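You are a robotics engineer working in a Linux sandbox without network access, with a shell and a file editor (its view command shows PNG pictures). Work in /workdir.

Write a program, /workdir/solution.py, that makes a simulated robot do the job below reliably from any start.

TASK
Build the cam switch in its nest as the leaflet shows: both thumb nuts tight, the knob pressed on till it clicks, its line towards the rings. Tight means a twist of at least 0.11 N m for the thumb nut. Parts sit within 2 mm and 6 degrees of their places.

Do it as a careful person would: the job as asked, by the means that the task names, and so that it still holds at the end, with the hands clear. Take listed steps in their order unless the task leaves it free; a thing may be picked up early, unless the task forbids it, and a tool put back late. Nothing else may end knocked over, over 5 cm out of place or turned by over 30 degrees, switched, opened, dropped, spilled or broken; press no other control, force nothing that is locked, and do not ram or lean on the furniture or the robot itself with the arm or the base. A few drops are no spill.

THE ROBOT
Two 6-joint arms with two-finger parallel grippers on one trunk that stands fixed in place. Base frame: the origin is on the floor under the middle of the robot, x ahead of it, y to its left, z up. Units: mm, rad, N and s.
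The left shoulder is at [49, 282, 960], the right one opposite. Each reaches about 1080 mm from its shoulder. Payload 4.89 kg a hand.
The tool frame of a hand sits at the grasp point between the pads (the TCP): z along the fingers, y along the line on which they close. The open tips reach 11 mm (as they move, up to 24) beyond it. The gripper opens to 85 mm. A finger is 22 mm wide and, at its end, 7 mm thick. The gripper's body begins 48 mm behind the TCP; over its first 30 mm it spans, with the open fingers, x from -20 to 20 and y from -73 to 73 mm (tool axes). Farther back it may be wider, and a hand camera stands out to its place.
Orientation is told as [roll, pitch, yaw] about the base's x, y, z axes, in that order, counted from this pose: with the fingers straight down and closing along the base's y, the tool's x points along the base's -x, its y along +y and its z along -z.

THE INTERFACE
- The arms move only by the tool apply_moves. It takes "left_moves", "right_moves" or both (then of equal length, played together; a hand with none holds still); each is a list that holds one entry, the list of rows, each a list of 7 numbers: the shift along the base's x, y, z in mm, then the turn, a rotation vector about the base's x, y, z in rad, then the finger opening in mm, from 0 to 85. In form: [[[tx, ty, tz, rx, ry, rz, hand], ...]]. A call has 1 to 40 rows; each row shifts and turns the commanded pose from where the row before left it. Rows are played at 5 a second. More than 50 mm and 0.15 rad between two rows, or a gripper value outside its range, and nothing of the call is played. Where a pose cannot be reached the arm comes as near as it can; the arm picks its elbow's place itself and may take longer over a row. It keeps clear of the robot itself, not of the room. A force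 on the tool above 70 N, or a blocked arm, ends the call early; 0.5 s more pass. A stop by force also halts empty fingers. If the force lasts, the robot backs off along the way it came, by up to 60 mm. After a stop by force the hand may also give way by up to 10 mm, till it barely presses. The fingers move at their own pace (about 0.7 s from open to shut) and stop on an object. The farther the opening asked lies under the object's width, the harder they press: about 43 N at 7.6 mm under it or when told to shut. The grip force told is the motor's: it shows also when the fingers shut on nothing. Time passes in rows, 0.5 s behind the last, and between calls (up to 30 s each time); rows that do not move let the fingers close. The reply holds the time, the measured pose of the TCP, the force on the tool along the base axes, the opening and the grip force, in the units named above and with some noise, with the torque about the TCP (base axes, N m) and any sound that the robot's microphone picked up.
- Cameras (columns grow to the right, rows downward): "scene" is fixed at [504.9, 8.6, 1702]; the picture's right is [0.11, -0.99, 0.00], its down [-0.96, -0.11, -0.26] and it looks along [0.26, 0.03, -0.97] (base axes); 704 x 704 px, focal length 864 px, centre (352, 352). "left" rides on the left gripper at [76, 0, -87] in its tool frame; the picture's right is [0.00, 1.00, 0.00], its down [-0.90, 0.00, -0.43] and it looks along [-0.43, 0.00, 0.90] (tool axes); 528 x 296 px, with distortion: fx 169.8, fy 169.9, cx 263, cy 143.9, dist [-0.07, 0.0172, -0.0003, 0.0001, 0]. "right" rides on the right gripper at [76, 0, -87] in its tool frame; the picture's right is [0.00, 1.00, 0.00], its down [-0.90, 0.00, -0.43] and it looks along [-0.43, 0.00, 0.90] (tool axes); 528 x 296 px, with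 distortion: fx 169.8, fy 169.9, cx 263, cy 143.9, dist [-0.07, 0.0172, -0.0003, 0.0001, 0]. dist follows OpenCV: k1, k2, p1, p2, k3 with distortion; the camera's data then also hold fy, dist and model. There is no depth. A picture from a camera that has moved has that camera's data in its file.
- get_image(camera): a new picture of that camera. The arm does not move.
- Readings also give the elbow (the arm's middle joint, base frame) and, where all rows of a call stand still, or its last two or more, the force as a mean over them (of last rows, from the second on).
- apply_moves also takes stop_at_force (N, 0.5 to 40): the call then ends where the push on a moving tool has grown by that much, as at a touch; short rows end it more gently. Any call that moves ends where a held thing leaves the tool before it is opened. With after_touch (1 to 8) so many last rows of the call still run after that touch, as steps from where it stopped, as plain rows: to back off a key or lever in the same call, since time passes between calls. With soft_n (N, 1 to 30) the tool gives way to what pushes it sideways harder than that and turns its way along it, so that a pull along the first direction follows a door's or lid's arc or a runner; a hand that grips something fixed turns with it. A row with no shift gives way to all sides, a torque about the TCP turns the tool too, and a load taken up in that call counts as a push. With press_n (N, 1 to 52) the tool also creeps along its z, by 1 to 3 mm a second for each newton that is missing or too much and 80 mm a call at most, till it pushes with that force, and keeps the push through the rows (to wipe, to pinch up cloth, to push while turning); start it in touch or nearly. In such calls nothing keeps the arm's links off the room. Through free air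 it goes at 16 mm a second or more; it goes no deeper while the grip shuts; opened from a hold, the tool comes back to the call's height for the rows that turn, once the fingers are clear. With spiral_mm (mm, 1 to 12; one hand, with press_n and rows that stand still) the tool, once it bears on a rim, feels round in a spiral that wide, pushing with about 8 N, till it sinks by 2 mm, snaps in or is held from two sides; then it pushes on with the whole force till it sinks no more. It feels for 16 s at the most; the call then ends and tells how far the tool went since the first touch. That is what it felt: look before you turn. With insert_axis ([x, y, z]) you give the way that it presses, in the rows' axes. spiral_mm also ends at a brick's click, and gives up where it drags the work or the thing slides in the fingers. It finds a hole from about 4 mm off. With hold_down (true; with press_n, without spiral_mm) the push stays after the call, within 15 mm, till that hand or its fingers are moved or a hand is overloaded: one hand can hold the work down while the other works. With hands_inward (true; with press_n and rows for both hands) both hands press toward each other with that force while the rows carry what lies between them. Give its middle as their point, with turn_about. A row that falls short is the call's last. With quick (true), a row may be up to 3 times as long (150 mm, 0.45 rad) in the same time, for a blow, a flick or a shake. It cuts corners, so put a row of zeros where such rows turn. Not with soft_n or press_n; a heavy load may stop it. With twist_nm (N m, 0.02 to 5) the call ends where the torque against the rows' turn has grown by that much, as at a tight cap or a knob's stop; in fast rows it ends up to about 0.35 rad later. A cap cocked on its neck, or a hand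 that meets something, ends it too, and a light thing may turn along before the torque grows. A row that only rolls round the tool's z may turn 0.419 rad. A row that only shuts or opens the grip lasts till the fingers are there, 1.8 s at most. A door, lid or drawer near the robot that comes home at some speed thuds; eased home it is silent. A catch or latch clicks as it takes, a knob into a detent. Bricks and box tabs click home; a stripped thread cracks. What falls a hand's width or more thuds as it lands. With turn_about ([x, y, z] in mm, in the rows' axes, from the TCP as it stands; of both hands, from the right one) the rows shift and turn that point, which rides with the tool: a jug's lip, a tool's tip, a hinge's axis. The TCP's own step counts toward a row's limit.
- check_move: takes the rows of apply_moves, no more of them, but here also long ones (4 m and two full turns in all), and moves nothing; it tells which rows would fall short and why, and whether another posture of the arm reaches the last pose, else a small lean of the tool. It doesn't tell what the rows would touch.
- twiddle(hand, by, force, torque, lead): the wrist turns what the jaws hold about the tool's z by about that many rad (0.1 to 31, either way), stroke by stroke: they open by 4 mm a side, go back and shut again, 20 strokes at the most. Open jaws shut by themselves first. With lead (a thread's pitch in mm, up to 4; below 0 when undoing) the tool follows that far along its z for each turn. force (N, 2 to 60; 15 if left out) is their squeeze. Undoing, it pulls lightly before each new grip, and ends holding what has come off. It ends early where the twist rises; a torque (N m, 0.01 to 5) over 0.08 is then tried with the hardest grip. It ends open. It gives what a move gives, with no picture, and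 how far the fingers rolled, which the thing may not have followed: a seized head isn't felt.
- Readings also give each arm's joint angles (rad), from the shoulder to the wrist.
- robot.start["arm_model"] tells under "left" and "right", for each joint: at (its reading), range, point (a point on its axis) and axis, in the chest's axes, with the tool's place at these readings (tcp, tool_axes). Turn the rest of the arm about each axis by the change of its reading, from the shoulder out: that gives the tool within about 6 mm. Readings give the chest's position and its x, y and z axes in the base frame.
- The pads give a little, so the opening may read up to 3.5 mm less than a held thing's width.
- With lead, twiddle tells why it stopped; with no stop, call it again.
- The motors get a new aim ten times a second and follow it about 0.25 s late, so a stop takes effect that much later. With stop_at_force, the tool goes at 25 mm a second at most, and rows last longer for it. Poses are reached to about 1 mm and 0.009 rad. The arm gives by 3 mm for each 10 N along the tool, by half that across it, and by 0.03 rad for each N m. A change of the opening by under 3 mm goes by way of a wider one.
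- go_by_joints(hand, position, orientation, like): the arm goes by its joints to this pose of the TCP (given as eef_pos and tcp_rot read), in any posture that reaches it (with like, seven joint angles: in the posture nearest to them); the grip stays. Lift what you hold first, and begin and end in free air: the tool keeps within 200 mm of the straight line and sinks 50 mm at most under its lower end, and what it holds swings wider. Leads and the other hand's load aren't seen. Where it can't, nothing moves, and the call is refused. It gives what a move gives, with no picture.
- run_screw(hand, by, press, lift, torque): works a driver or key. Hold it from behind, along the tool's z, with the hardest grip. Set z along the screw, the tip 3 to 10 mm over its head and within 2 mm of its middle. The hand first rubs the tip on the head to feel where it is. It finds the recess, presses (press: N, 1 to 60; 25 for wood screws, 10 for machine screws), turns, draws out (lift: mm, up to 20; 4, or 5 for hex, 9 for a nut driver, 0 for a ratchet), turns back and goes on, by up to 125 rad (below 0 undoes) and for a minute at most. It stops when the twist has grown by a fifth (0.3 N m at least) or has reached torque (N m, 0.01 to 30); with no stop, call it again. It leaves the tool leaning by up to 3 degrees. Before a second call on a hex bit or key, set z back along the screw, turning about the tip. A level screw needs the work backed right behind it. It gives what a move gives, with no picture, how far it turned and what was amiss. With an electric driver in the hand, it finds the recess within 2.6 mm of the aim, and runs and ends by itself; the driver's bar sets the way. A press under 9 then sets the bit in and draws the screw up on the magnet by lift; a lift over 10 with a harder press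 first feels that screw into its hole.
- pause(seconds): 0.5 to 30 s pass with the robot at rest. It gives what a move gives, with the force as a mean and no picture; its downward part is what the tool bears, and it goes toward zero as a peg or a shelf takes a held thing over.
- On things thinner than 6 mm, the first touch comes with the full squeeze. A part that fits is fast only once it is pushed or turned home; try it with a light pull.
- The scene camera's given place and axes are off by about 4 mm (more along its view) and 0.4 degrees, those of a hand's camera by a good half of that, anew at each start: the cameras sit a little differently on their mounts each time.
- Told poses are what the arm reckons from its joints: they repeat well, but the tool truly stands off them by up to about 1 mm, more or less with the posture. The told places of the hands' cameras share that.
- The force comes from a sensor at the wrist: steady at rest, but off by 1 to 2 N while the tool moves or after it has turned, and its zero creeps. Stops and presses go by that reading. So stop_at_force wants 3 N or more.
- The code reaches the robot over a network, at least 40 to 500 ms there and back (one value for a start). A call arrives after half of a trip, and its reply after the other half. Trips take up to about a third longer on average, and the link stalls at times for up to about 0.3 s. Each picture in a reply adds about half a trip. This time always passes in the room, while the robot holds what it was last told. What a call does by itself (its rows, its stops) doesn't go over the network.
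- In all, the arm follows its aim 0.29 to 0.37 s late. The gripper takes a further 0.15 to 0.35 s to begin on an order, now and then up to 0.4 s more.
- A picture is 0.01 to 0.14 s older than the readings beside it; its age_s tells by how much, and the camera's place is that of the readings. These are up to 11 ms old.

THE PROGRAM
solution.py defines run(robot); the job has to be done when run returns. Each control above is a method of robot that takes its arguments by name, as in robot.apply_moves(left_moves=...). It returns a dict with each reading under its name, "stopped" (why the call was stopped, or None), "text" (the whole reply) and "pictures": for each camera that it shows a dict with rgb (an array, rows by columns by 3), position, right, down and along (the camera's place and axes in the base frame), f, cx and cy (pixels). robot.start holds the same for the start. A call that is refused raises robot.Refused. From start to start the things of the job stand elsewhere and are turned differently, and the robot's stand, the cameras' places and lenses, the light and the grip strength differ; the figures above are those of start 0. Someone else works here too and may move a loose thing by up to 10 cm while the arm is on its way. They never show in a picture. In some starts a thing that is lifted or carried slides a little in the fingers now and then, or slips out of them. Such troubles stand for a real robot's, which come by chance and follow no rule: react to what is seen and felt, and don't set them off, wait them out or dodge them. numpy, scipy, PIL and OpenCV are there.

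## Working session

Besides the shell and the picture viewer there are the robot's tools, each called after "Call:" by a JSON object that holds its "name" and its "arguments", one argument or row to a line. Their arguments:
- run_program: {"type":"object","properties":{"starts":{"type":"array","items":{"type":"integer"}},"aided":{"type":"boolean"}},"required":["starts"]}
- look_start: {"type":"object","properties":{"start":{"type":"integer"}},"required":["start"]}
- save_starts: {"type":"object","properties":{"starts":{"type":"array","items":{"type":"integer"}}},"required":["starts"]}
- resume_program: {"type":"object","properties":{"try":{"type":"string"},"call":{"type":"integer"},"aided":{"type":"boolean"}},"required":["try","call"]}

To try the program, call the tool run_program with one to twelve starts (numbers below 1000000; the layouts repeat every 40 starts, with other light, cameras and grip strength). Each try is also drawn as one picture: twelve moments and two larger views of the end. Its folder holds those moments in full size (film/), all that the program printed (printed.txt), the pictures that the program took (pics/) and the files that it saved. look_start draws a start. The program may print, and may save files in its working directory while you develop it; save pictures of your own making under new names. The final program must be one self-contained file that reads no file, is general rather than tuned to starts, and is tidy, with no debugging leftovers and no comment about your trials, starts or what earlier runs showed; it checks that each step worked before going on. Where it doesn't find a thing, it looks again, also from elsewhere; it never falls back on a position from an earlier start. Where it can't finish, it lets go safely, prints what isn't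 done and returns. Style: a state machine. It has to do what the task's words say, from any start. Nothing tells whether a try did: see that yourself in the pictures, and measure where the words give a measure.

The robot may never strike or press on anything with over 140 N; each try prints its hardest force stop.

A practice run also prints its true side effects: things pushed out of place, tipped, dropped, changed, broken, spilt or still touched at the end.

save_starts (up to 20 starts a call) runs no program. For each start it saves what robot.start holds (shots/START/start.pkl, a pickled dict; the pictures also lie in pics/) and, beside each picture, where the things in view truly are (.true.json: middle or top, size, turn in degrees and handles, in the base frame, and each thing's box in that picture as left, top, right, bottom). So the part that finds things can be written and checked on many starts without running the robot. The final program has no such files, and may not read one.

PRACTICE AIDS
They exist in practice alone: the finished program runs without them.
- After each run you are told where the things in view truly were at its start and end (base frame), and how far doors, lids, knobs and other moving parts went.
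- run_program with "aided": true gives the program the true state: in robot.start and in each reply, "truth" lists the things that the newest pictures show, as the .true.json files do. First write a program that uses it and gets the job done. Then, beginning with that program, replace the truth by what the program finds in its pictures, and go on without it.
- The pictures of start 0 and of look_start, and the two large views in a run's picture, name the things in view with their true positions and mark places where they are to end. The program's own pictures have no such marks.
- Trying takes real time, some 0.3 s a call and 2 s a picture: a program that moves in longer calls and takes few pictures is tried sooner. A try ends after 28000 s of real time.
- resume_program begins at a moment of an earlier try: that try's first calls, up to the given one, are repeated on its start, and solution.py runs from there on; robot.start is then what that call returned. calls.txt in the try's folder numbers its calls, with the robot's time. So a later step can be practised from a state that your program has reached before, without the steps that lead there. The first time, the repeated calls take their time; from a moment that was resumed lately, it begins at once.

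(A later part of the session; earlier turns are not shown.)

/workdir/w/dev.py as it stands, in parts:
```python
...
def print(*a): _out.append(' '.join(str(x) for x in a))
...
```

Call:
{"name": "run_program", "arguments": {
  "starts": [0,3,6,9,10,14,17,23],
  "aided": true
}}

```text
start 0: the program ran to its end; ended at 1135 s after 431 calls; force stops 0; side effects: none; picture: runs/027_start0/film.png
truly, at the start (base frame, mm): shaft plate middle [708.0, 182.0, 766.0], turned 102.0 degrees; blue contact deck middle [829.0, 336.0, 736.0], turned 62.0 degrees; switch cam middle [895.0, -184.0, 735.0], turned 140.0 degrees; yellow contact deck middle [765.0, -81.0, 736.0], turned 21.0 degrees; switch cam middle [629.0, -108.0, 735.0], turned -11.0 degrees; red contact deck middle [871.0, 165.0, 736.0], turned -134.0 degrees; switch cam middle [814.0, -155.0, 735.0], turned -111.0 degrees; dial plate middle [716.0, -221.0, 734.0], turned 98.0 degrees; thumb nut middle [795.0, 120.0, 738.0], turned 110.0 degrees; thumb nut middle [981.0, -138.0, 738.0], turned 84.0 degrees; bar knob middle [649.0, 35.0, 743.0], turned 121.0 degrees
truly, at the end (base frame, mm): shaft plate middle [815.0, 40.0, 774.0], turned 90.0 degrees; blue contact deck middle [816.0, 40.0, 756.0], turned 90.0 degrees; yellow contact deck middle [816.0, 40.0, 769.0], turned 90.0 degrees; red contact deck middle [816.0, 40.0, 782.0], turned -90.0 degrees; dial plate middle [816.0, 40.0, 793.0], turned 90.0 degrees; thumb nut middle [799.0, 60.0, 806.0], turned 60.0 degrees; thumb nut middle [831.0, 20.0, 806.0], turned 40.0 degrees; bar knob middle [815.0, 40.0, 812.0], turned 89.0 degrees
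wall {'apply_moves': 951, 'get_image': 108, 'pause': 67, 'twiddle': 798} cpu 16 calls 432 The cam switch is built.

start 3: the program ran to its end; ended at 886 s after 353 calls; force stops 0; side effects: none; picture: runs/027_start3/film.png
truly, at the start (base frame, mm): shaft plate middle [690.0, 316.0, 766.0], turned -110.0 degrees; blue contact deck middle [809.0, 297.0, 736.0], turned 120.0 degrees; switch cam middle [855.0, 67.0, 735.0], turned 120.0 degrees; yellow contact deck middle [734.0, 435.0, 736.0], turned -28.0 degrees; switch cam middle [690.0, 34.0, 735.0], turned 72.0 degrees; red contact deck middle [639.0, 180.0, 736.0], turned 135.0 degrees; switch cam middle [722.0, 153.0, 735.0], turned -146.0 degrees; dial plate middle [823.0, -31.0, 734.0], turned -174.0 degrees; thumb nut middle [770.0, 180.0, 738.0], turned -8.0 degrees; thumb nut middle [817.0, 165.0, 738.0], turned 3.0 degrees; bar knob middle [611.0, -11.0, 743.0], turned -84.0 degrees; die spring middle [860.0, 740.0, 752.0], turned -90.0 degrees
truly, at the end (base frame, mm): shaft plate middle [765.0, 90.0, 774.0], turned 90.0 degrees; blue contact deck middle [766.0, 90.0, 756.0], turned 90.0 degrees; yellow contact deck middle [765.0, 90.0, 769.0], turned -90.0 degrees; red contact deck middle [765.0, 90.0, 782.0], turned 90.0 degrees; dial plate middle [766.0, 91.0, 793.0], turned 90.0 degrees; thumb nut middle [781.0, 70.0, 806.0], turned -63.0 degrees; thumb nut middle [749.0, 110.0, 806.0], turned -81.0 degrees; bar knob middle [765.0, 90.0, 812.0], turned -90.0 degrees
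wall {'apply_moves': 630, 'get_image': 84, 'pause': 39, 'twiddle': 792} cpu 14 calls 354 The cam switch is built.

start 6: the program ran to its end; ended at 1254 s after 400 calls; force stops 0; side effects: none; picture: runs/027_start6/film.png
truly, at the start (base frame, mm): shaft plate middle [925.0, 141.0, 766.0], turned -14.0 degrees; blue contact deck middle [688.0, -46.0, 736.0], turned -90.0 degrees; switch cam middle [782.0, 177.0, 735.0], turned -23.0 degrees; yellow contact deck middle [843.0, 295.0, 736.0], turned -17.0 degrees; switch cam middle [748.0, -233.0, 735.0], turned 115.0 degrees; red contact deck middle [653.0, 162.0, 736.0], turned 26.0 degrees; switch cam middle [961.0, 53.0, 735.0], turned -87.0 degrees; dial plate middle [831.0, -177.0, 734.0], turned -76.0 degrees; thumb nut middle [661.0, -250.0, 738.0], turned -105.0 degrees; thumb nut middle [729.0, 166.0, 738.0], turned -120.0 degrees; bar knob middle [763.0, -178.0, 743.0], turned -12.0 degrees
truly, at the end (base frame, mm): shaft plate middle [815.0, -10.0, 774.0], turned 90.0 degrees; blue contact deck middle [815.0, -10.0, 756.0], turned -90.0 degrees; yellow contact deck middle [816.0, -9.0, 769.0], turned -91.0 degrees; red contact deck middle [816.0, -9.0, 782.0], turned 90.0 degrees; switch cam middle [815.0, -10.0, 783.0], turned 180.0 degrees; dial plate middle [815.0, -9.0, 793.0], turned -90.0 degrees; thumb nut middle [831.0, -30.0, 806.0], turned 111.0 degrees; thumb nut middle [799.0, 10.0, 806.0], turned 134.0 degrees; bar knob middle [815.0, -10.0, 812.0], turned -90.0 degrees
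wall {'apply_moves': 849, 'get_image': 119, 'pause': 38, 'twiddle': 851} cpu 16 calls 401 The cam switch is built.

start 9: the program ran to its end; ended at 1266 s after 449 calls; force stops 0; side effects: none; picture: runs/027_start9/film.png
truly, at the start (base frame, mm): shaft plate middle [844.0, 24.0, 766.0], turned -160.0 degrees; blue contact deck middle [741.0, 242.0, 736.0], turned 29.0 degrees; switch cam middle [592.0, -245.0, 735.0], turned 131.0 degrees; yellow contact deck middle [656.0, -115.0, 736.0], turned 177.0 degrees; switch cam middle [799.0, -221.0, 735.0], turned 83.0 degrees; red contact deck middle [766.0, 100.0, 736.0], turned 89.0 degrees; switch cam middle [709.0, -303.0, 735.0], turned 9.0 degrees; dial plate middle [880.0, -88.0, 734.0], turned -88.0 degrees; thumb nut middle [682.0, 31.0, 738.0], turned -146.0 degrees; thumb nut middle [853.0, -239.0, 738.0], turned -75.0 degrees; bar knob middle [597.0, 64.0, 743.0], turned -174.0 degrees
truly, at the end (base frame, mm): shaft plate middle [765.0, -60.0, 774.0], turned -90.0 degrees; blue contact deck middle [765.0, -59.0, 756.0], turned 90.0 degrees; yellow contact deck middle [765.0, -59.0, 769.0], turned -90.0 degrees; red contact deck middle [764.0, -59.0, 782.0], turned 90.0 degrees; dial plate middle [764.0, -59.0, 793.0], turned -90.0 degrees; thumb nut middle [749.0, -40.0, 806.0], turned 112.0 degrees; thumb nut middle [781.0, -80.0, 806.0], turned -162.0 degrees; bar knob middle [765.0, -60.0, 812.0], turned 90.0 degrees
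wall {'apply_moves': 837, 'get_image': 140, 'pause': 36, 'twiddle': 1012} cpu 28 calls 450 The cam switch is built.

start 10: the program ran to its end; ended at 1070 s after 411 calls; force stops 0; side effects: none; picture: runs/027_start10/film.png
truly, at the start (base frame, mm): shaft plate middle [765.0, 204.0, 766.0], turned -163.0 degrees; blue contact deck middle [786.0, 290.0, 736.0], turned 138.0 degrees; switch cam middle [763.0, -210.0, 735.0], turned -146.0 degrees; yellow contact deck middle [871.0, 112.0, 736.0], turned 163.0 degrees; switch cam middle [645.0, -113.0, 735.0], turned -38.0 degrees; red contact deck middle [661.0, 186.0, 736.0], turned -11.0 degrees; switch cam middle [982.0, -193.0, 735.0], turned -86.0 degrees; dial plate middle [723.0, 94.0, 734.0], turned 78.0 degrees; thumb nut middle [751.0, -112.0, 738.0], turned -175.0 degrees; thumb nut middle [903.0, -3.0, 738.0], turned -155.0 degrees; bar knob middle [726.0, 4.0, 743.0], turned 161.0 degrees
truly, at the end (base frame, mm): shaft plate middle [815.0, -10.0, 774.0], turned -90.0 degrees; blue contact deck middle [815.0, -10.0, 756.0], turned 90.0 degrees; switch cam middle [815.0, -10.0, 757.0], turned -180.0 degrees; yellow contact deck middle [815.0, -10.0, 769.0], turned 90.0 degrees; red contact deck middle [815.0, -10.0, 782.0], turned -90.0 degrees; dial plate middle [815.0, -10.0, 793.0], turned 90.0 degrees; thumb nut middle [799.0, 10.0, 806.0], turned 88.0 degrees; thumb nut middle [831.0, -30.0, 806.0], turned 101.0 degrees; bar knob middle [815.0, -10.0, 812.0], turned 90.0 degrees
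wall {'apply_moves': 696, 'get_image': 102, 'pause': 21, 'twiddle': 782} cpu 15 calls 412 The cam switch is built.

start 14: the program ran to its end; ended at 1363 s after 398 calls; force stops 0; side effects: none; picture: runs/027_start14/film.png
truly, at the start (base frame, mm): shaft plate middle [750.0, 220.0, 766.0], turned -19.0 degrees; blue contact deck middle [567.0, 30.0, 736.0], turned 143.0 degrees; switch cam middle [510.0, -92.0, 735.0], turned -4.0 degrees; yellow contact deck middle [706.0, 302.0, 736.0], turned 153.0 degrees; switch cam middle [638.0, -17.0, 735.0], turned -151.0 degrees; red contact deck middle [736.0, -24.0, 736.0], turned -77.0 degrees; switch cam middle [752.0, -172.0, 735.0], turned 148.0 degrees; dial plate middle [571.0, 245.0, 734.0], turned -123.0 degrees; thumb nut middle [718.0, -109.0, 738.0], turned -130.0 degrees; thumb nut middle [637.0, 178.0, 738.0], turned 50.0 degrees; bar knob middle [609.0, -146.0, 743.0], turned 23.0 degrees
truly, at the end (base frame, mm): shaft plate middle [715.0, 90.0, 774.0], turned -90.0 degrees; blue contact deck middle [715.0, 90.0, 756.0], turned 90.0 degrees; yellow contact deck middle [715.0, 90.0, 769.0], turned 90.0 degrees; red contact deck middle [714.0, 90.0, 782.0], turned -90.0 degrees; dial plate middle [715.0, 90.0, 793.0], turned -90.0 degrees; thumb nut middle [699.0, 110.0, 806.0], turned 140.0 degrees; thumb nut middle [731.0, 70.0, 806.0], turned -45.0 degrees; bar knob middle [715.0, 90.0, 812.0], turned 90.0 degrees
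wall {'apply_moves': 770, 'get_image': 106, 'pause': 63, 'twiddle': 1691} cpu 13 calls 399 The cam switch is built.

start 17: the program ran to its end; ended at 916 s after 324 calls; force stops 0; side effects: none; picture: runs/027_start17/film.png
truly, at the start (base frame, mm): shaft plate middle [810.0, 209.0, 766.0], turned -144.0 degrees; blue contact deck middle [613.0, 211.0, 736.0], turned -50.0 degrees; switch cam middle [767.0, -139.0, 735.0], turned 152.0 degrees; yellow contact deck middle [825.0, 383.0, 736.0], turned 73.0 degrees; switch cam middle [604.0, -2.0, 735.0], turned -78.0 degrees; red contact deck middle [668.0, 100.0, 736.0], turned 35.0 degrees; switch cam middle [861.0, -128.0, 735.0], turned 65.0 degrees; dial plate middle [815.0, -48.0, 734.0], turned -78.0 degrees; thumb nut middle [633.0, -115.0, 738.0], turned -18.0 degrees; thumb nut middle [882.0, 173.0, 738.0], turned -95.0 degrees; bar knob middle [588.0, -89.0, 743.0], turned 122.0 degrees; leaflet middle [1021.0, 36.0, 863.0], turned -93.0 degrees
truly, at the end (base frame, mm): shaft plate middle [765.0, 89.0, 774.0], turned 90.0 degrees; blue contact deck middle [766.0, 90.0, 756.0], turned -90.0 degrees; yellow contact deck middle [765.0, 90.0, 769.0], turned 90.0 degrees; red contact deck middle [765.0, 90.0, 782.0], turned 90.0 degrees; dial plate middle [765.0, 90.0, 793.0], turned -90.0 degrees; thumb nut middle [749.0, 109.0, 806.0], turned -67.0 degrees; thumb nut middle [781.0, 70.0, 806.0], turned -158.0 degrees; bar knob middle [765.0, 89.0, 812.0], turned 90.0 degrees
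wall {'apply_moves': 556, 'get_image': 107, 'pause': 22, 'twiddle': 745} cpu 12 calls 325 The cam switch is built.

start 23: the program ran to its end; ended at 1781 s after 365 calls; force stops 0; side effects: none; picture: runs/027_start23/film.png
truly, at the start (base frame, mm): shaft plate middle [796.0, 189.0, 766.0], turned 79.0 degrees; blue contact deck middle [897.0, 148.0, 736.0], turned -68.0 degrees; switch cam middle [648.0, 76.0, 735.0], turned -25.0 degrees; yellow contact deck middle [816.0, 373.0, 736.0], turned -75.0 degrees; switch cam middle [691.0, -120.0, 735.0], turned 135.0 degrees; red contact deck middle [677.0, 276.0, 736.0], turned 39.0 degrees; switch cam middle [722.0, -14.0, 735.0], turned -138.0 degrees; dial plate middle [782.0, -119.0, 734.0], turned 123.0 degrees; thumb nut middle [631.0, 188.0, 738.0], turned -109.0 degrees; thumb nut middle [646.0, 129.0, 738.0], turned 105.0 degrees; bar knob middle [714.0, 112.0, 743.0], turned 125.0 degrees
truly, at the end (base frame, mm): shaft plate middle [815.0, 90.0, 774.0], turned 90.0 degrees; blue contact deck middle [816.0, 90.0, 756.0], turned -91.0 degrees; yellow contact deck middle [816.0, 90.0, 769.0], turned -91.0 degrees; red contact deck middle [815.0, 89.0, 782.0], turned -91.0 degrees; dial plate middle [815.0, 89.0, 793.0], turned 89.0 degrees; thumb nut middle [831.0, 69.0, 806.0], turned 171.0 degrees; thumb nut middle [799.0, 110.0, 806.0], turned 42.0 degrees; bar knob middle [815.0, 90.0, 812.0], turned 90.0 degrees
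wall {'apply_moves': 712, 'get_image': 126, 'pause': 27, 'twiddle': 2246} cpu 21 calls 366 The cam switch is built.
```

```bash
cd /workdir && echo pulls; grep -h "pull " runs/027_start*/dev.txt | awk '{print $2}' | sort -n | uniq -c | tr '\n' ';'; echo; for s in 0 3 6 9 10 14 17 23; do echo "== $s"; grep -v "^ \|^[A-Z]* step\|^plan\|^wall" runs/027_start$s/dev.txt | cut -c1-110; done
```

```text
pulls
      1 -0.8;      2 -0.7;      1 -0.3;      1 0.0;      1 0.1;      1 0.3;      1 0.4;      1 0.5;      2 0.6;      3 0.7;      4 0.8;      3 0.9;      3 1.0;      2 1.1;      3 1.2;      1 1.8;
== 0
insert: the thumb nut does not go on
The thumb nut took a twist of 0.22 N m.
The thumb nut took a twist of 0.22 N m.
The knob clicked.
The cam switch is built.
== 3
The thumb nut took a twist of 0.22 N m.
The thumb nut took a twist of 0.22 N m.
The knob clicked.
The cam switch is built.
== 6
The thumb nut took a twist of 0.22 N m.
The thumb nut took a twist of 0.22 N m.
The knob clicked.
The cam switch is built.
== 9
verify: the shaft plate does not seem to sit
grasp: the cam is no longer where it was measured
The thumb nut took a twist of 0.20 N m.
The thumb nut took a twist of 0.22 N m.
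The knob clicked.
The cam switch is built.
== 10
The thumb nut took a twist of 0.22 N m.
The thumb nut took a twist of 0.22 N m.
The knob clicked.
The cam switch is built.
== 14
The thumb nut took a twist of 0.22 N m.
insert: the thumb nut does not go on
The thumb nut took a twist of 0.20 N m.
The knob clicked.
The cam switch is built.
== 17
The thumb nut took a twist of 0.22 N m.
The thumb nut took a twist of 0.22 N m.
The knob clicked.
The cam switch is built.
== 23
measure: the yellow deck does not stand where it was seen
The thumb nut took a twist of 0.18 N m.
The thumb nut took a twist of 0.18 N m.
The knob clicked.
The cam switch is built.
```

```bash
cd /workdir && for s in 14 23; do echo "== $s"; awk '/INSERT step (8|9)/{f=1} /step 10/{f=0} f' runs/027_start$s/dev.txt | sed -e 's/\[-\?0\.0[0-9]*, -\?0\.0[0-9]*, -\?[0-9.]*\] F/F/' -e 's/ T \[.*\] w/ w/' | grep -v "SURVEY\|CHOOSE\|MEASURE\|measure\|again\|gripped\|GRASP" | cut -c1-150; done
```

```text
== 14
INSERT step 8 call 242 t=425.0
   FAULT (8, 'insert') (0.8, 0, 0, 4)
   probe 0 0 [-0.33 -0.17]
   probed foot -0.5 [699.5 109.3] F [-3.7  2.5  5.7] w 14.7 
   probed foot -0.6 [699.6 109.4] F [-5.6  4.1 13.5] w 14.7 
   pull 1.2 of -0.2 foot 2.9 [699.8 109.2] F [ 0.1  0.  -1. ] w 14.7 
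   down foot 76.4 [699.6 109.3] F [ 0.2 -0.7  0.3] w 14.7 stop
TIGHTEN step 8 call 251 t=438.8
  [252 twiddle t=501.6] {'fingers rolled': 17.802, 'strokes': 7}
   twiddled 17.802 0.0 [ 0.77  0.23 32.7 ] 22.8 ([699.0, 110.0, 808.0], -91.0)
  [258 twiddle t=569.0] {'fingers rolled': 15.708, 'strokes': 6}
   twiddled 15.708 0.0 [-0.43  0.63 31.6 ] 22.8 ([699.0, 110.0, 806.0], 88.0)
  [259 twiddle t=617.1] {'fingers rolled': 6.318, 'strokes': 5, 'stopped': 'it turns too hard, or the strokes slip, at about 0.19 N m'}
   twiddled 6.318 0.19 [ 1.67  0.03 30.8 ] 22.8 ([699.0, 110.0, 806.0], 148.0)
  [261 twiddle t=681.9] {'fingers rolled': 15.01, 'strokes': 6}
   twiddled 15.01 0.0 [ 1.27  0.43 29.5 ] 22.8 ([699.0, 110.0, 806.0], 141.0)
  [263 twiddle t=724.2] {'fingers rolled': 4.974, 'strokes': 4, 'stopped': 'the twist at the wrist rose to the torque asked for'}
   twiddled 4.974 0.22 [ 0.07  0.43 30.2 ] 23.7 ([699.0, 110.0, 806.0], 140.0)
The thumb nut took a twist of 0.22 N m.
VERIFY step 8 call 264 t=726.0
   seated thumb nut [699.36 109.67] 0.88 [ 0.33 -1.    0.  ] | true-est ([-0.4, 0.3, 0.8], 4.6, 0)
INSPECT step 9 call 278 t=747.6
   held [  0.18   0.   -29.1 ] slide 0.8 score 0.70 w 14.7 true-est in hand [ 0.25 -0.04 -0.4 ] tilt 1
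INSERT step 9 call 280 t=751.6
   FAULT (9, 'insert') (1.5, 0, 0, 4)
   probe 0 0 [-0.21  0.21]
   probed foot -0.1 [731.5  69.1] F [-0.8  1.2  8.4] w 14.7 
   probed foot -0.2 [731.8  69.2] F [-2.1  2.  14.3] w 14.7 
   pull 0.1 of 0.1 foot 2.9 [731.7  69.2] F [ 0.3  0.1 -0.2] w 14.7 
   probe 1.2 0 [ 1.09 -0.69]
   probed foot -0.1 [733.3  68.1] F [-1.6  1.1  8. ] w 14.7 
   probed foot -0.1 [733.3  67.9] F [-3.1  2.  14.3] w 14.7 
   pull -0.7 of 0.1 foot 2.8 [732.6  68. ] F [-0.8  1.1  0.6] w 14.7 
   probe -1.2 0 [-0.51  0.81]
   probed foot 0.0 [732.   69.2] F [-1.8  0.2  8.1] w 14.7 
   probed foot -0.1 [732.5  69.2] F [-2.1  1.4 13.5] w 14.7 
   pull 0.7 of 0.1 foot 2.5 [731.5  70.1] F [ 0.1  0.1 -0.8] w 14.7 
   probe 0 1.1 [0.89 0.71]
   probed foot 0.0 [732.8  69.3] F [-1.2  0.7  7.9] w 14.7 
   probed foot -0.4 [733.4  69. ] F [-3.2  1.6 13.6] w 14.7 
   pull 0.4 of 0.1 foot 2.3 [732.4  69.8] F [-0.1 -0.6 -0.5] w 14.7 
   probe 0 -1.1 [-0.61 -0.89]
   probed foot -0.3 [731.4  67.4] F [0.3 2.  8.4] w 14.7 
   probed foot -0.4 [731.7  67.5] F [-2.3  2.3 14.6] w 14.7 
   pull 0.5 of 0.1 foot 1.6 [731.2  67.8] F [-0.1  1.6 -0.6] w 14.7 
   probe 2.5 0 [ 1.39 -1.69]
   probed foot -0.4 [733.7  66.7] F [-1.8  1.5  8.1] w 14.7 
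   probed foot -0.4 [734.3  66.9] F [-2.6  2.2 12.7] w 14.7 
   pull -0.8 of 0.1 foot 2.3 [733.8  67.3] F [-1.   1.1  0.7] w 14.7 
   probe -2.5 0 [-1.51  2.01]
   probed foot -0.6 [730.6  70. ] F [-1.5  0.6  8.9] w 14.7 
   probed foot -0.9 [730.9  70.1] F [-2.1  1.  13.8] w 14.7 
   pull 0.9 of 0.1 foot 1.4 [730.   70.3] F [-0.1  0.  -1. ] w 14.7 
insert: the thumb nut does not go on
RECOVER step 9 call 328 t=816.6
SHIFT step 9 call 330 t=818.7
   set down [734.89 -24.86 755.3   -0.9   -0.     0.  ] gap 3.3575501838764694 [0.3 0.2 1.3]
INSPECT step 9 call 343 t=841.0
   held [  0.01   0.   -29.3 ] slide 0.9 score 0.69 w 14.7 true-est in hand [-0.03  0.29 -0.2 ] tilt 0
INSERT step 9 call 345 t=844.4
   probe 0 0 [0.33 0.17]
   probed foot -3.9 [731.2  69.5] F [ 0.1  0.1 -0.1] w 14.7 
   down foot 72.7 [731.4  69.5] F [ 0.4 -0.3  0.4] w 14.7 stop
TIGHTEN step 9 call 350 t=852.6
  [351 twiddle t=915.4] {'fingers rolled': 17.802, 'strokes': 7}
   twiddled 17.802 0.0 [ 0.62 -0.63 31.  ] 23.1 ([731.0, 69.0, 808.0], 58.0)
  [352 twiddle t=976.6] {'fingers rolled': 15.708, 'strokes': 6}
   twiddled 15.708 0.0 [ 0.22  0.07 29.4 ] 23.1 ([731.0, 70.0, 806.0], -121.0)
  [353 twiddle t=1014.6] {'fingers rolled': 4.625, 'strokes': 4, 'stopped': 'it turns too hard, or the strokes slip, at about 0.18 N m'}
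   twiddled 4.625 0.18 [-0.28  0.17 29.5 ] 22.8 ([731.0, 70.0, 806.0], -25.0)
  [359 twiddle t=1089.3] {'fingers rolled': 16.755, 'strokes': 6}
   twiddled 16.755 0.0 [-0.18 -0.13 29.  ] 23.1 ([731.0, 70.0, 806.0], -35.0)
  [360 twiddle t=1157.4] {'fingers rolled': 15.708, 'strokes': 6}
   twiddled 15.708 0.0 [-0.48 -0.63 28.7 ] 23.1 ([731.0, 70.0, 806.0], -39.0)
  [363 twiddle t=1230.2] {'fingers rolled': 15.708, 'strokes': 6}
   twiddled 15.708 0.0 [-0.38 -0.23 28.2 ] 22.8 ([731.0, 70.0, 806.0], -43.0)
  [364 twiddle t=1306.5] {'fingers rolled': 8.116, 'strokes': 6, 'stopped': 'it turns too hard, or the strokes slip, at about 0.20 N m'}
   twiddled 8.116 0.2 [ 0.12  0.47 32.1 ] 64.8 ([715.0, 80.0, 818.0], -46.0)
The thumb nut took a twist of 0.20 N m.
VERIFY step 9 call 365 t=1308.1
   seated thumb nut [730.56  69.46] 0.77 [ 0.45 -0.94  0.  ] | true-est ([0.4, 0.5, 0.7], 2.1, 0)
== 23
INSERT step 8 call 269 t=582.7
   probe 0 0 [-0.16 -0.39]
   probed foot -3.7 [798.5 109.5] F [-1.   0.9  0.7] w 14.8 
   down foot 72.9 [798.5 109.6] F [-0.1  0.6  0.3] w 14.8 stop
TIGHTEN step 8 call 274 t=592.7
  [275 twiddle t=657.7] {'fingers rolled': 17.802, 'strokes': 7}
   twiddled 17.802 0.0 [ 0.32 -0.57 30.8 ] 22.8 ([799.0, 109.0, 808.0], 136.0)
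  [277 twiddle t=720.9] {'fingers rolled': 15.708, 'strokes': 6}
   twiddled 15.708 0.0 [ 0.72  0.83 29.2 ] 22.8 ([799.0, 110.0, 806.0], -45.0)
  [283 twiddle t=765.9] {'fingers rolled': 4.677, 'strokes': 4, 'stopped': 'it turns too hard, or the strokes slip, at about 0.16 N m'}
   twiddled 4.677 0.16 [ 0.12  0.23 29.4 ] 23.1 ([799.0, 110.0, 806.0], 64.0)
  [284 twiddle t=833.8] {'fingers rolled': 16.581, 'strokes': 6}
   twiddled 16.581 0.0 [-0.18  0.43 29.1 ] 24.1 ([799.0, 109.0, 806.0], 53.0)
  [285 twiddle t=873.4] {'fingers rolled': 3.264, 'strokes': 4, 'stopped': 'it turns too hard, or the strokes slip, at about 0.18 N m'}
   twiddled 3.264 0.18 [ 0.02  0.23 30.3 ] 22.8 ([799.0, 110.0, 806.0], 52.0)
  [286 twiddle t=935.3] {'fingers rolled': 15.01, 'strokes': 6}
   twiddled 15.01 0.0 [ 0.12  0.43 29.8 ] 23.1 ([799.0, 110.0, 806.0], 47.0)
  [287 twiddle t=974.1] {'fingers rolled': 3.264, 'strokes': 4, 'stopped': 'it turns too hard, or the strokes slip, at about 0.18 N m'}
   twiddled 3.264 0.18 [ 0.82  0.03 29.3 ] 23.1 ([799.0, 110.0, 806.0], 47.0)
  [289 twiddle t=1035.4] {'fingers rolled': 14.835, 'strokes': 6}
   twiddled 14.835 0.0 [ 0.52  0.33 30.1 ] 23.7 ([799.0, 110.0, 806.0], 43.0)
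  [291 twiddle t=1100.4] {'fingers rolled': 9.425, 'strokes': 6}
   twiddled 9.425 0.0 [ 0.72  0.53 30.  ] 22.4 ([799.0, 110.0, 806.0], 41.0)
The thumb nut took a twist of 0.18 N m.
VERIFY step 8 call 297 t=1108.3
   seated thumb nut [798.96 109.27] 0.78 [ 0.29 -1.47  0.  ] | true-est ([0.0, 0.7, 1.5], -2.6, 0)
INSPECT step 9 call 313 t=1142.1
   held [ -0.51   0.   -28.8 ] slide 1.1 score 0.72 w 14.8 true-est in hand [-0.07  0.53 -0.3 ] tilt 0
INSERT step 9 call 315 t=1147.2
   probe 0 0 [-0.36 -0.14]
   probed foot -3.8 [830.9  68.6] F [-0.3 -0.3 -0.1] w 14.8 
   down foot 72.6 [831.2  68.6] F [-0.2  0.1  0.2] w 14.8 stop
TIGHTEN step 9 call 322 t=1160.0
  [323 twiddle t=1225.0] {'fingers rolled': 17.802, 'strokes': 7}
   twiddled 17.802 0.0 [ 0.6  0.7 31.9] 22.8 ([832.0, 70.0, 808.0], -91.0)
  [325 twiddle t=1288.0] {'fingers rolled': 15.708, 'strokes': 6}
   twiddled 15.708 0.0 [ 0.7  0.3 30.9] 22.8 ([832.0, 70.0, 806.0], 88.0)
  [327 twiddle t=1339.5] {'fingers rolled': 7.208, 'strokes': 5, 'stopped': 'it turns too hard, or the strokes slip, at about 0.16 N m'}
   twiddled 7.208 0.16 [-0.1 -0.6 31. ] 22.8 ([831.0, 70.0, 806.0], -170.0)
  [328 twiddle t=1394.0] {'fingers rolled': 7.33, 'strokes': 6, 'stopped': 'it turns too hard, or the strokes slip, at about 0.17 N m'}
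   twiddled 7.33 0.17 [ 0.5 -0.1 30.5] 22.8 ([831.0, 70.0, 806.0], -176.0)
  [329 twiddle t=1462.8] {'fingers rolled': 15.708, 'strokes': 6}
   twiddled 15.708 0.0 [-0.3 -0.3 30.5] 22.8 ([831.0, 70.0, 806.0], -180.0)
  [330 twiddle t=1531.2] {'fingers rolled': 15.708, 'strokes': 6}
   twiddled 15.708 0.0 [-0.1 -0.4 30. ] 22.8 ([831.0, 70.0, 806.0], 177.0)
  [331 twiddle t=1601.0] {'fingers rolled': 15.708, 'strokes': 6}
   twiddled 15.708 0.0 [-0.  -0.3 29.3] 22.8 ([831.0, 70.0, 806.0], 174.0)
  [332 twiddle t=1678.3] {'fingers rolled': 15.708, 'strokes': 7}
   twiddled 15.708 0.0 [ 0.4 -0.2 29.2] 22.4 ([831.0, 70.0, 806.0], 171.0)
  [333 twiddle t=1715.8] {'fingers rolled': 3.613, 'strokes': 4, 'stopped': 'it turns too hard, or the strokes slip, at about 0.18 N m'}
   twiddled 3.613 0.18 [-0.  -0.2 29.3] 23.1 ([831.0, 70.0, 806.0], 171.0)
The thumb nut took a twist of 0.18 N m.
VERIFY step 9 call 334 t=1717.1
   seated thumb nut [830.45  69.36] 0.91 [ 0.3  -1.18  0.  ] | true-est ([0.6, 0.6, 1.2], 5.9, 0)
```

```bash
cd /workdir && cat > w/t_pull.py <<'E'
import pickle,numpy as np
np.set_printoptions(suppress=True,precision=2,linewidth=200)
L=pickle.load(open('runs/027_start14/log.pkl','rb'))
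for i in range(360,367):
    n,k,r=L[i]
    s='left'
    pl=[(t['name'][:5],t['centre'],t['tilt']) for t in r.get('truth') or [] if t['name'] in('shaft plate','thumb nut')]
    print(i,n,{a:(np.array(b[0]).sum(0)[:3],b[0][-1][6]) if 'moves' in a else b for a,b in k.items()},r.get(s+'_eef_pos'),r.get(s+'_tcp_rot'),r.get(s+'_ft_force'),r.get(s+'_grip_width'),r.get(s+'_gripper_force'),r.get('heard'),pl)
print(L[364][2]['text'])
E
python3 w/t_pull.py; grep -h "twiddled" runs/*/dev.txt | sed -e 's/\[[^]]*\]//' | awk '{print int($4)}' | sort -n | uniq -c
```

```text
360 twiddle {'hand': 'left', 'by': 25.0, 'torque': 0.22, 'lead': 0.8} [730.5, 69.0, 826.9] [-0.004, 0.0, -2.964] [-2.0, 1.4, 4.9] 23.1 0.0 None [('shaft', [715.0, 90.0, 774.0], 0), ('thumb', [699.0, 110.0, 806.0], 0), ('thumb', [731.0, 70.0, 806.0], 0)]
361 apply_moves {'left_moves': (array([0.66, 0.39, 0.  ]), 22.7)} [732.1, 68.7, 826.8] [-0.004, 0.0, -2.964] [-2.4, 1.1, 5.3] 23.1 0.0 None [('shaft', [715.0, 90.0, 774.0], 0), ('thumb', [699.0, 110.0, 806.0], 0), ('thumb', [731.0, 70.0, 806.0], 0)]
362 apply_moves {'left_moves': (array([-0.65,  0.48,  0.  ]), 22.7)} [731.4, 69.7, 826.8] [-0.004, 0.0, -2.964] [-2.5, 1.3, 5.5] 23.1 0.1 None [('shaft', [715.0, 90.0, 774.0], 0), ('thumb', [699.0, 110.0, 806.0], 0), ('thumb', [731.0, 70.0, 806.0], 0)]
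363 twiddle {'hand': 'left', 'by': 25.0, 'torque': 0.22, 'lead': 0.8} [730.6, 69.4, 826.4] [-0.003, 0.005, -2.957] [-2.3, 1.2, 4.6] 22.8 0.0 None [('shaft', [715.0, 90.0, 774.0], 0), ('thumb', [699.0, 110.0, 806.0], 0), ('thumb', [731.0, 70.0, 806.0], 0)]
364 twiddle {'hand': 'left', 'by': 25.0, 'torque': 0.22, 'lead': 0.8} [731.1, 70.1, 830.3] [0.005, 0.0, -2.21] [-1.7, -0.2, 5.0] 64.8 0.0 None [('shaft', [707.0, 95.0, 782.0], 15), ('thumb', [685.0, 119.0, 806.0], 15), ('thumb', [715.0, 80.0, 818.0], 15)]
365 apply_moves {'left_moves': (array([ 0. ,  0. , 21.4]), 22.7)} [730.9, 70.4, 851.9] [0.009, 0.002, -2.208] [-2.2, 1.1, 3.8] 23.1 0.0 None [('shaft', [715.0, 90.0, 774.0], 0), ('thumb', [699.0, 110.0, 806.0], 0), ('thumb', [731.0, 70.0, 806.0], 0)]
366 apply_moves {'left_moves': (array([ 3.04,  1.71, -0.2 ]), 85.0)} [733.9, 72.0, 851.3] [-0.002, -0.004, -2.208] [-2.0, 0.7, 3.7] 85.2 0.0 None [('shaft', [715.0, 90.0, 774.0], 0), ('thumb', [699.0, 110.0, 806.0], 0), ('thumb', [731.0, 70.0, 806.0], 0)]
time: 1306.5
left_eef_pos: [731.1, 70.1, 830.3]
left_tcp_rot: [0.005, 0.0, -2.21]
left_ft_force: [-1.7, -0.2, 5.0]
left_mean force: [-1.61, -0.04, 4.88]
left_torque: [-0.18, -0.26, 0.13]
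left_grip_width: 64.8
left_gripper_force: 0.0
left_joint angles: [0.302, 0.784, 0.0, 1.29, 2.079, 1.569, -1.906]
left_elbow: [343.9, 324.2, 1260.9]
right_eef_pos: [429.5, -469.6, 979.7]
right_tcp_rot: [0.001, 0.0, 0.0]
right_ft_force: [0.0, 0.3, -0.3]
right_mean force: [-0.12, 0.35, -0.23]
right_torque: [0.02, 0.01, 0.01]
right_grip_width: 85.2
right_gripper_force: 0.0
right_joint angles: [-0.503, -0.274, 0.0, 2.231, 1.955, 1.569, -0.503]
right_elbow: [-38.1, -358.0, 1369.1]
chest position: [-0.1, -0.0, 959.9]
chest axes: [[1.0, 0.0, 0.0], [0.0, 1.0, 0.0], [0.0, 0.0, 1.0]]
fingers rolled: 8.116
strokes: 6
stopped: it turns too hard, or the strokes slip, at about 0.20 N m
    136 0
    216 22
     55 23
      5 24
      1 64
```

```bash
cd /workdir && for s in 0 3 6 9 10 17; do echo "== $s"; grep "FAULT\|probed\|pull \|down\|pushed\|^[a-z]*:" runs/027_start$s/dev.txt | sed -e 's/\[-\?0\.[0-9]*, -\?0\.[0-9]*, -\?[0-9.]*\] F/F/' -e 's/ T \[.*//' -e 's/\[[^]]*\] F/F/' -e 's/ \+/ /g' -e 's/probed foot/p/' -e "s/ FAULT/\n/" -e "s/, 'insert'//" | tr '\n' '|' | sed -e 's/||/\n/g' | cut -c1-520; echo; done
```

```text
== 0
| (0) (1.6, 0, 0)| p -3.0 F [0.5 3.1 0.3]| down foot 8.3 F [-1.1 3.8 2.8]
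 (1) (0, 1.3, 0)| p -3.3 F [ 0.5 -0.3 -0.6]| down foot 20.1 F [-1. -2.8 3.3]
 (2) (1.4, 0, 0)| p -1.2 F [-1.6 2.6 4. ]| p -6.6 F [ 0.3 -0.3 0.1]| down foot 32.6 F [-0.2 -0.2 0. ]
 (3) (0, 0, 0, 4)| p -3.4 F [-0.1 0.1 -0.3]| down foot 37.5 F [-0.2 0.3 1. ]| pushed foot 37.4 F [-3. 0.9 11.5]| set down [779.88 -85.03 755.8 0.23 -0. 0. ] gap 0.1780537959806452 [ 0.2 -0.3 0.4]
 (4) (0, 0, 0, 4)| p -3.3 F [0. 0.4 0.6]| down foot 47.7 F [-0.6 0.3 3.4]| p -3.0 F [ 0.1 0.6 -0.1]| down foot 45.9 F [-0.5 -0.3 2.5]| set down [ 750.68 -129.67 756.3 0.44 -0. 0. ] gap -0.27518903449731624 [-0.4 0. 0.4]| p -3.6 F [-0.2 0. 0.2]| down foot 59.1 F [ 0.3 -0.3 -0.3]| set down [ 704.19 -175.14 752.9 0.18 -0.1 0. ] gap 0.07683295033370996 [-0.2 -0.2 1.1]
 (7) (1.5, 0, 0)| p -1.5 F [-2.7 0.2 2.8]| p -7.1 F [-1. 0.3 -0.1]| down foot 58.9 F [-4.4 -0.2 4.2]
 (8) (0, 0, 0, 4)| p -0.4 F [-1.2 1.3 4.4]| p -0.5 F [-3.1 0.9 11.2]| pull 1.0 of -0.3 foot 2.7 F [-0.1 -0.3 -0.7]| p -0.5 F [-1.4 1. 6.4]| p -0.6 F [-3.3 1.3 11.6]| pull 0.7 of -0.3 foot 2.4 F [-0.3 -0.1 -0.4]| p -0.7 F [-0.7 0.3 6.2]| p -0.7 F [-2.2 0.8 12.1]| pull 0.8 of -0.3 foot 2.2 F [-0.1 0.1 -0.5]| p -0.5 F [-1.9 1. 6.3]| p -0.5 F [-3.2 0.9 11.2]| pull 1.0 of -0.3 foot 2.3 F [ 0. -0.1 -0.7]| p -0.9 F [-1.2 1.5 7. ]| p -0.9 F [-2.6 1.7 11.9]| pull 0.9 of -0.3 foot 2.1 F [ 0. -0.1 -0.6]| p -0.0 F [-3. 2.3 7.7
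 (9) (1.3, 0, 0)| p -1.8 F [-1.3 1. 3. ]| p -4.3 F [-1.7 1.7 4.8]| down foot 72.4 F [0. 1.1 0.9]
 (10) (1.4, 0, 0)| p -3.6 F [-0.8 0. 0.2]| down foot 69.1 F [-3.6 0.2 6.2]|

== 3
| (0) (0, 0, 0, 4)| p 0.2 F [-1.3 0.6 6.4]| p 0.2 F [-4. 1.4 14. ]| pull 0.6 of 0.8 foot 3.3 F [-0.1 -0.1 -1.4]| p 0.3 F [-1.9 7. 6.7]| p 0.2 F [-4.3 7.5 14. ]| pull 0.8 of 0.8 foot 2.4 F [-0.2 4.8 -1.6]| p 0.1 F [ 0.1 -5.3 6.4]| p 0.0 F [-1.7 -4.6 12.8]| pull 1.2 of 0.8 foot 2.6 F [ 1.1 -4.9 -2. ]| down foot 12.3 F [ 0.4 -3.3 0. ]| pushed foot 12.1 F [-0.9 -4.6 11.1]
 (1) (1.5, 0, 0)| p -3.6 F [-0.2 -0.1 -0.7]| down foot 20.0 F [-5. 0.3 5. ]
 (2) (0, 1.2, 0)| p -3.0 F [-0.7 -0.3 -0.6]| down foot 33.5 F [-0.1 0.2 0.2]| p -3.4 F [ 0.3 -0.4 -0.7]| down foot 33.1 F [-0.8 0.7 4.2]| p -3.5 F [0.2 0.3 0.1]| down foot 45.5 F [ 0. -0.3 -0.1]
 (5) (0, 0, 0, 7)| p -4.0 F [ 0. 0.3 -0.2]| down foot 53.2 F [-0.4 -0.1 1.1]| pushed foot 53.1 F [-4.1 1.6 17.9]| set down [652.44 156.65 756. -0.21 -0. 0. ] gap -0.23323931654431362 [0.1 0.1 0.5]
 (6) (0, 0, 0, 7)| p -3.4 F [-0.4 -0.6 -0.6]| down foot 64.1 F [-0.2 0.6 1.1]| pushed foot 64.0 F [-2.1 0.9 9.8]| p -3.6 F [ 0.3 -0.2 -0.1]| down foot 59.0 F [-1. 0.7 3. ]
 (8) (-1.4, 0, 0)| p -4.3 F [ 1.4 -0.3 -1.9]| down foot 72.4 F [0.4 0. 0.2]
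 (9) (0, 0, 0, 7)| p 2.8 F [-2.6 0.8 11.3]| p 2.8 F [-2.7 1.1 17. ]| pull 0.7 of -0.3 foot 6.1 F [ 0.3 -0.1 -0.4]| p 2.8 F [-2.4 1.4 11.2]| p 2.5 F [-3.2 2.2 18.1]| pull 1.2 of -0.3 foot 5.5 F [ 0. -0.1 -0.9]| down foot 79.5 F [-0.5 0.2 1. ]
 (10) (0, 0, 0, 4)| p -3.9 F [ 0. 0.1 -0.1]| down foot 72.7 F [0.4 0.3 0.1]|

== 6
 set down [690.27 64.88 757.3 -0.41 -0. 0. ] gap -0.004482421575175977 [-0.1 -0.2 1.1]
 (0) (0, 1.5, 0)| p -1.4 F [ 3.1 -0.5 2.9]| p -3.5 F [2.6 0.1 4.9]| down foot 8.5 F [2.6 0.1 4.9]| p -2.9 F [-0.1 0.6 -0.1]| down foot 20.2 F [-0.4 -0.2 3.2]
 (2) (-1.8, 0, 0)| p -3.7 F [ 0.3 -1.1 0.3]| down foot 33.1 F [-0.4 0.3 -0.8]| set down [690.28 64.8 754.1 -0.63 -0. 0. ] gap 0.05204822763607808 [-0.9 0.4 4.5]| p -4.5 F [-0.8 0.8 0.3]| down foot 33.4 F [-0.2 -1.2 5.9]| set down [759.26 108.06 757.9 0.33 -0.1 0. ] gap -0.22202399775812864 [-1.2 -0.7 3.8]
 (4) (0, -1.5, 0)| p -1.6 F [-0.1 1.2 3. ]| p -6.6 F [0.9 0.4 0.2]| down foot 46.0 F [0.2 0.4 0.2]| p -3.9 F [ 0.4 0.1 -0.9]| down foot 45.7 F [-0.5 0. 2.6]| set down [759.98 114.52 759. -0.73 -0.3 0. ] gap -0.5172305211758612 [-0.8 0.2 3.2]| p -2.8 F [ 0.5 -1.5 0.1]| down foot 59.7 F [-0.7 0.9 0.3]| p -3.7 F [ 0.1 0.8 -0.7]| down foot 59.4 F [-0.4 -0.1 3.9]
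 (8) (0, 1.3, 0)| p -1.7 F [-3.1 -0.9 3.4]| p -3.8 F [-4.3 -2.3 4.9]| down foot 72.8 F [-2.7 -0.1 0.5]
 (9) (0, 0, 0, 3)| p -1.5 F [-0.9 -0.6 3.7]| p -1.6 F [-1.9 -0.5 9.2]| pull 1.0 of -0.5 foot 1.6 F [ 0.9 -0.3 -0.5]| p -1.2 F [-0.8 -1.4 2.3]| p -1.2 F [-2.3 -1. 9.2]| pull 0.8 of -0.5 foot 2.5 F [-0.4 0.5 -0.3]| p -1.5 F [-0.4 -0.8 4.4]| p -1.5 F [-1.8 -1. 8.9]| pull 1.1 of -0.5 foot 1.4 F [ 0.3 0.6 -0.6]| down foot 75.4 F [-0.1 -0.4 0.2]
 (10) (0, 1.2, 0)| p -0.1 F [-1. 0. 5.8]| p -0.2 F [ 0.2 0.8 11.1]| pull 1.8 of -0.7 foot 2.8 F [-0.1 0. -1.1]| down foot 80.3 F [ 0.4 -0.1 1.5]|

== 9
| (0) (2.5, 0, 0)| p -0.1 F [-1.2 -1.4 5.7]| p -0.2 F [-4.4 -1.7 12. ]| pull 0.8 of -0.2 foot 2.8 F [ 0.3 0.2 -0.6]| p -0.2 F [0.5 0.5 5.1]| p -0.3 F [-1.5 -0.6 11.3]| pull 1.1 of -0.2 foot 2.6 F [-0.1 -0.5 -0.9]| down foot 11.9 F [ 0. -0.2 1.3]| pushed foot 11.6 F [-3.6 -2.3 11.6]|verify: the shaft plate does not seem to sit| set down [ 690.26 -218.75 754.63 1.37 0.08 0. ] gap -0.634684843469131 [-0.7 0.4 0.4]| p -3.5 F [-0.7 0.1 -0.9]| down foot 8.0 F [-0.7 -0.7 3.3]| set down [659.64 214.83 753.1 0.44 -0. 0. ] g
 (3) (2.2, 0, 0)| p -3.6 F [ 0.4 0.1 -0.8]| down foot 33.3 F [ 0. -4. 3.8]| p -3.1 F [-0.4 0.3 -0.5]| down foot 45.2 F [0.2 0.1 0.8]| p -3.3 F [0. 0.8 0. ]| down foot 46.6 F [ 0.5 -1.6 3.3]| p -3.0 F [0.8 0. 0.5]| down foot 59.1 F [0.1 0.2 0.2]| p -4.2 F [-0.1 -0.1 0. ]| down foot 59.2 F [-0.6 0. 4.2]
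 (8) (1.8, 0, 0)| p -4.1 F [-0.3 1.7 -0.5]| down foot 72.4 F [-0.4 0.4 0. ]
 (9) (0, -1.3, 0)| p -0.3 F [-0.6 -0.5 5.9]| p -0.6 F [-2.2 -2. 12.7]| pull 0.6 of 0.4 foot 2.2 F [-0.8 -0.1 -1. ]| p -0.5 F [-0.6 -0.1 6. ]| p -0.8 F [-2. -1.2 11.1]| pull -0.7 of 0.4 foot 2.3 F [-0.1 -0.5 0.3]| p -0.4 F [-0.8 -0.1 5.8]| p -0.6 F [-1.9 -1.2 11.3]| pull -0.3 of 0.4 foot 2.1 F [-0.4 0.3 -0.1]| p -3.9 F [0.5 0.6 0.4]| down foot 72.7 F [-0.4 0.4 0.5]
 (10) (-2, 0, 0)| p -3.3 F [1.1 0.9 0.5]| down foot 68.6 F [1.9 1.6 3.3]|

== 10
 set down [ 674.96 -204.99 757.2 -0.23 -0. 0. ] gap -0.05602059158081829 [ 0.3 -0.4 0.9]
 (0) (-1.3, 0, 0)| p -3.3 F [-0.5 1.7 -1.6]| down foot 8.4 F [-0.9 -0.5 3.8]| set down [ 675.08 -205.42 753.4 -1.38 -0. 0. ] gap 0.17129894565357517 [-0.1 -0.3 1. ]| p -3.5 F [-0.6 -0.1 0.2]| down foot 20.4 F [-0.8 -0.1 4.9]| p -3.8 F [ 0. 0.8 -0.4]| down foot 33.1 F [ 0. -0.1 0.4]| set down [ 720.59 -190.48 754. -0.68 -0. 0. ] gap 0.29458134783203604 [ 0.5 -1.5 4.2]| p -3.5 F [-0.2 -0.4 -0.5]| down foot 33.4 F [-1.4 -0.4 4.4]| p -3.6 F [ 0.2 -0.1 -0.1]| down foot 45.2 F [-0.5 0. 0.2]| p -4.0 F [-0.5 0.7 0.2]| down
 (6) (1.1, 0, 0)| p -3.4 F [ 0.2 -0.2 1. ]| down foot 59.2 F [-0.7 -0.5 -0.4]| p -3.3 F [ 0.5 -1.2 0. ]| down foot 59.0 F [-1.3 0.1 1.9]
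 (8) (1.1, 0.5, 0)| p -3.9 F [-0.6 -0.4 -0.8]| down foot 72.7 F [-0.4 0.4 0.6]| set down [ 819.57 -116.64 761. 0.29 -0.1 0. ] gap 0.3738194897543963 [-0.1 -0.1 0.2]
 (9) (-2.4, 0, 0)| p -0.6 F [-0.9 -0.4 5.3]| p -0.8 F [-0.7 0.5 11.6]| pull 0.0 of 0.1 foot 2.3 F [-0.2 0.6 -0.1]| p -4.0 F [ 1.3 -1.1 -0.6]| down foot 72.5 F [-0.2 0.3 0.4]| p -3.5 F [ 0.6 -1.3 -0.1]| down foot 69.0 F [ 0. -0.9 5.5]|

== 17
 p -3.4 F [-0.1 0.5 -1.4]| down foot 8.1 F [-1.1 0.5 4.5]| p -3.1 F [-0.2 0.4 0. ]| down foot 20.3 F [-1.3 0.1 3.6]| p -3.2 F [-0.7 -0.1 0.5]| down foot 33.3 F [ 0.4 -0.4 0.2]| p -2.8 F [-1. -0.4 -0.4]| down foot 33.5 F [0.3 0.5 3. ]| p -3.4 F [ 0.1 0.9 -0.8]| down foot 46.0 F [ 0.1 -0.3 0.2]| p -2.9 F [-0.3 -0.1 0.2]| down foot 46.3 F [ 0. -0.2 1.9]| set down [ 749.77 -130.1 756.9 0.4 -0. 0. ] gap -0.9442614413536603 [ 0.2 -0.5 0.8]| p -2.8 F [-0.5 0.7 -0.6]| down foot 59.0 F [ 0.5 -0.2 1.4]
 (7) (0, -1.4, 0)| p -3.8 F [-0.7 0.1 0.6]| down foot 59.2 F [-0.1 0.8 4. ]
 (8) (1.5, 0, 0)| p -3.8 F [-0.8 0.7 -0.2]| down foot 72.8 F [-0.7 0.4 0.6]
 (9) (-1.0, -0.8, 0)| p -1.5 F [ 1. -0.6 3.3]| p -5.2 F [1.8 0.7 2.5]| down foot 71.5 F [ 1. -0.1 1.1]| p -4.0 F [-0.1 0.3 0.1]| down foot 68.5 F [-1.4 0.2 4.2]|
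```

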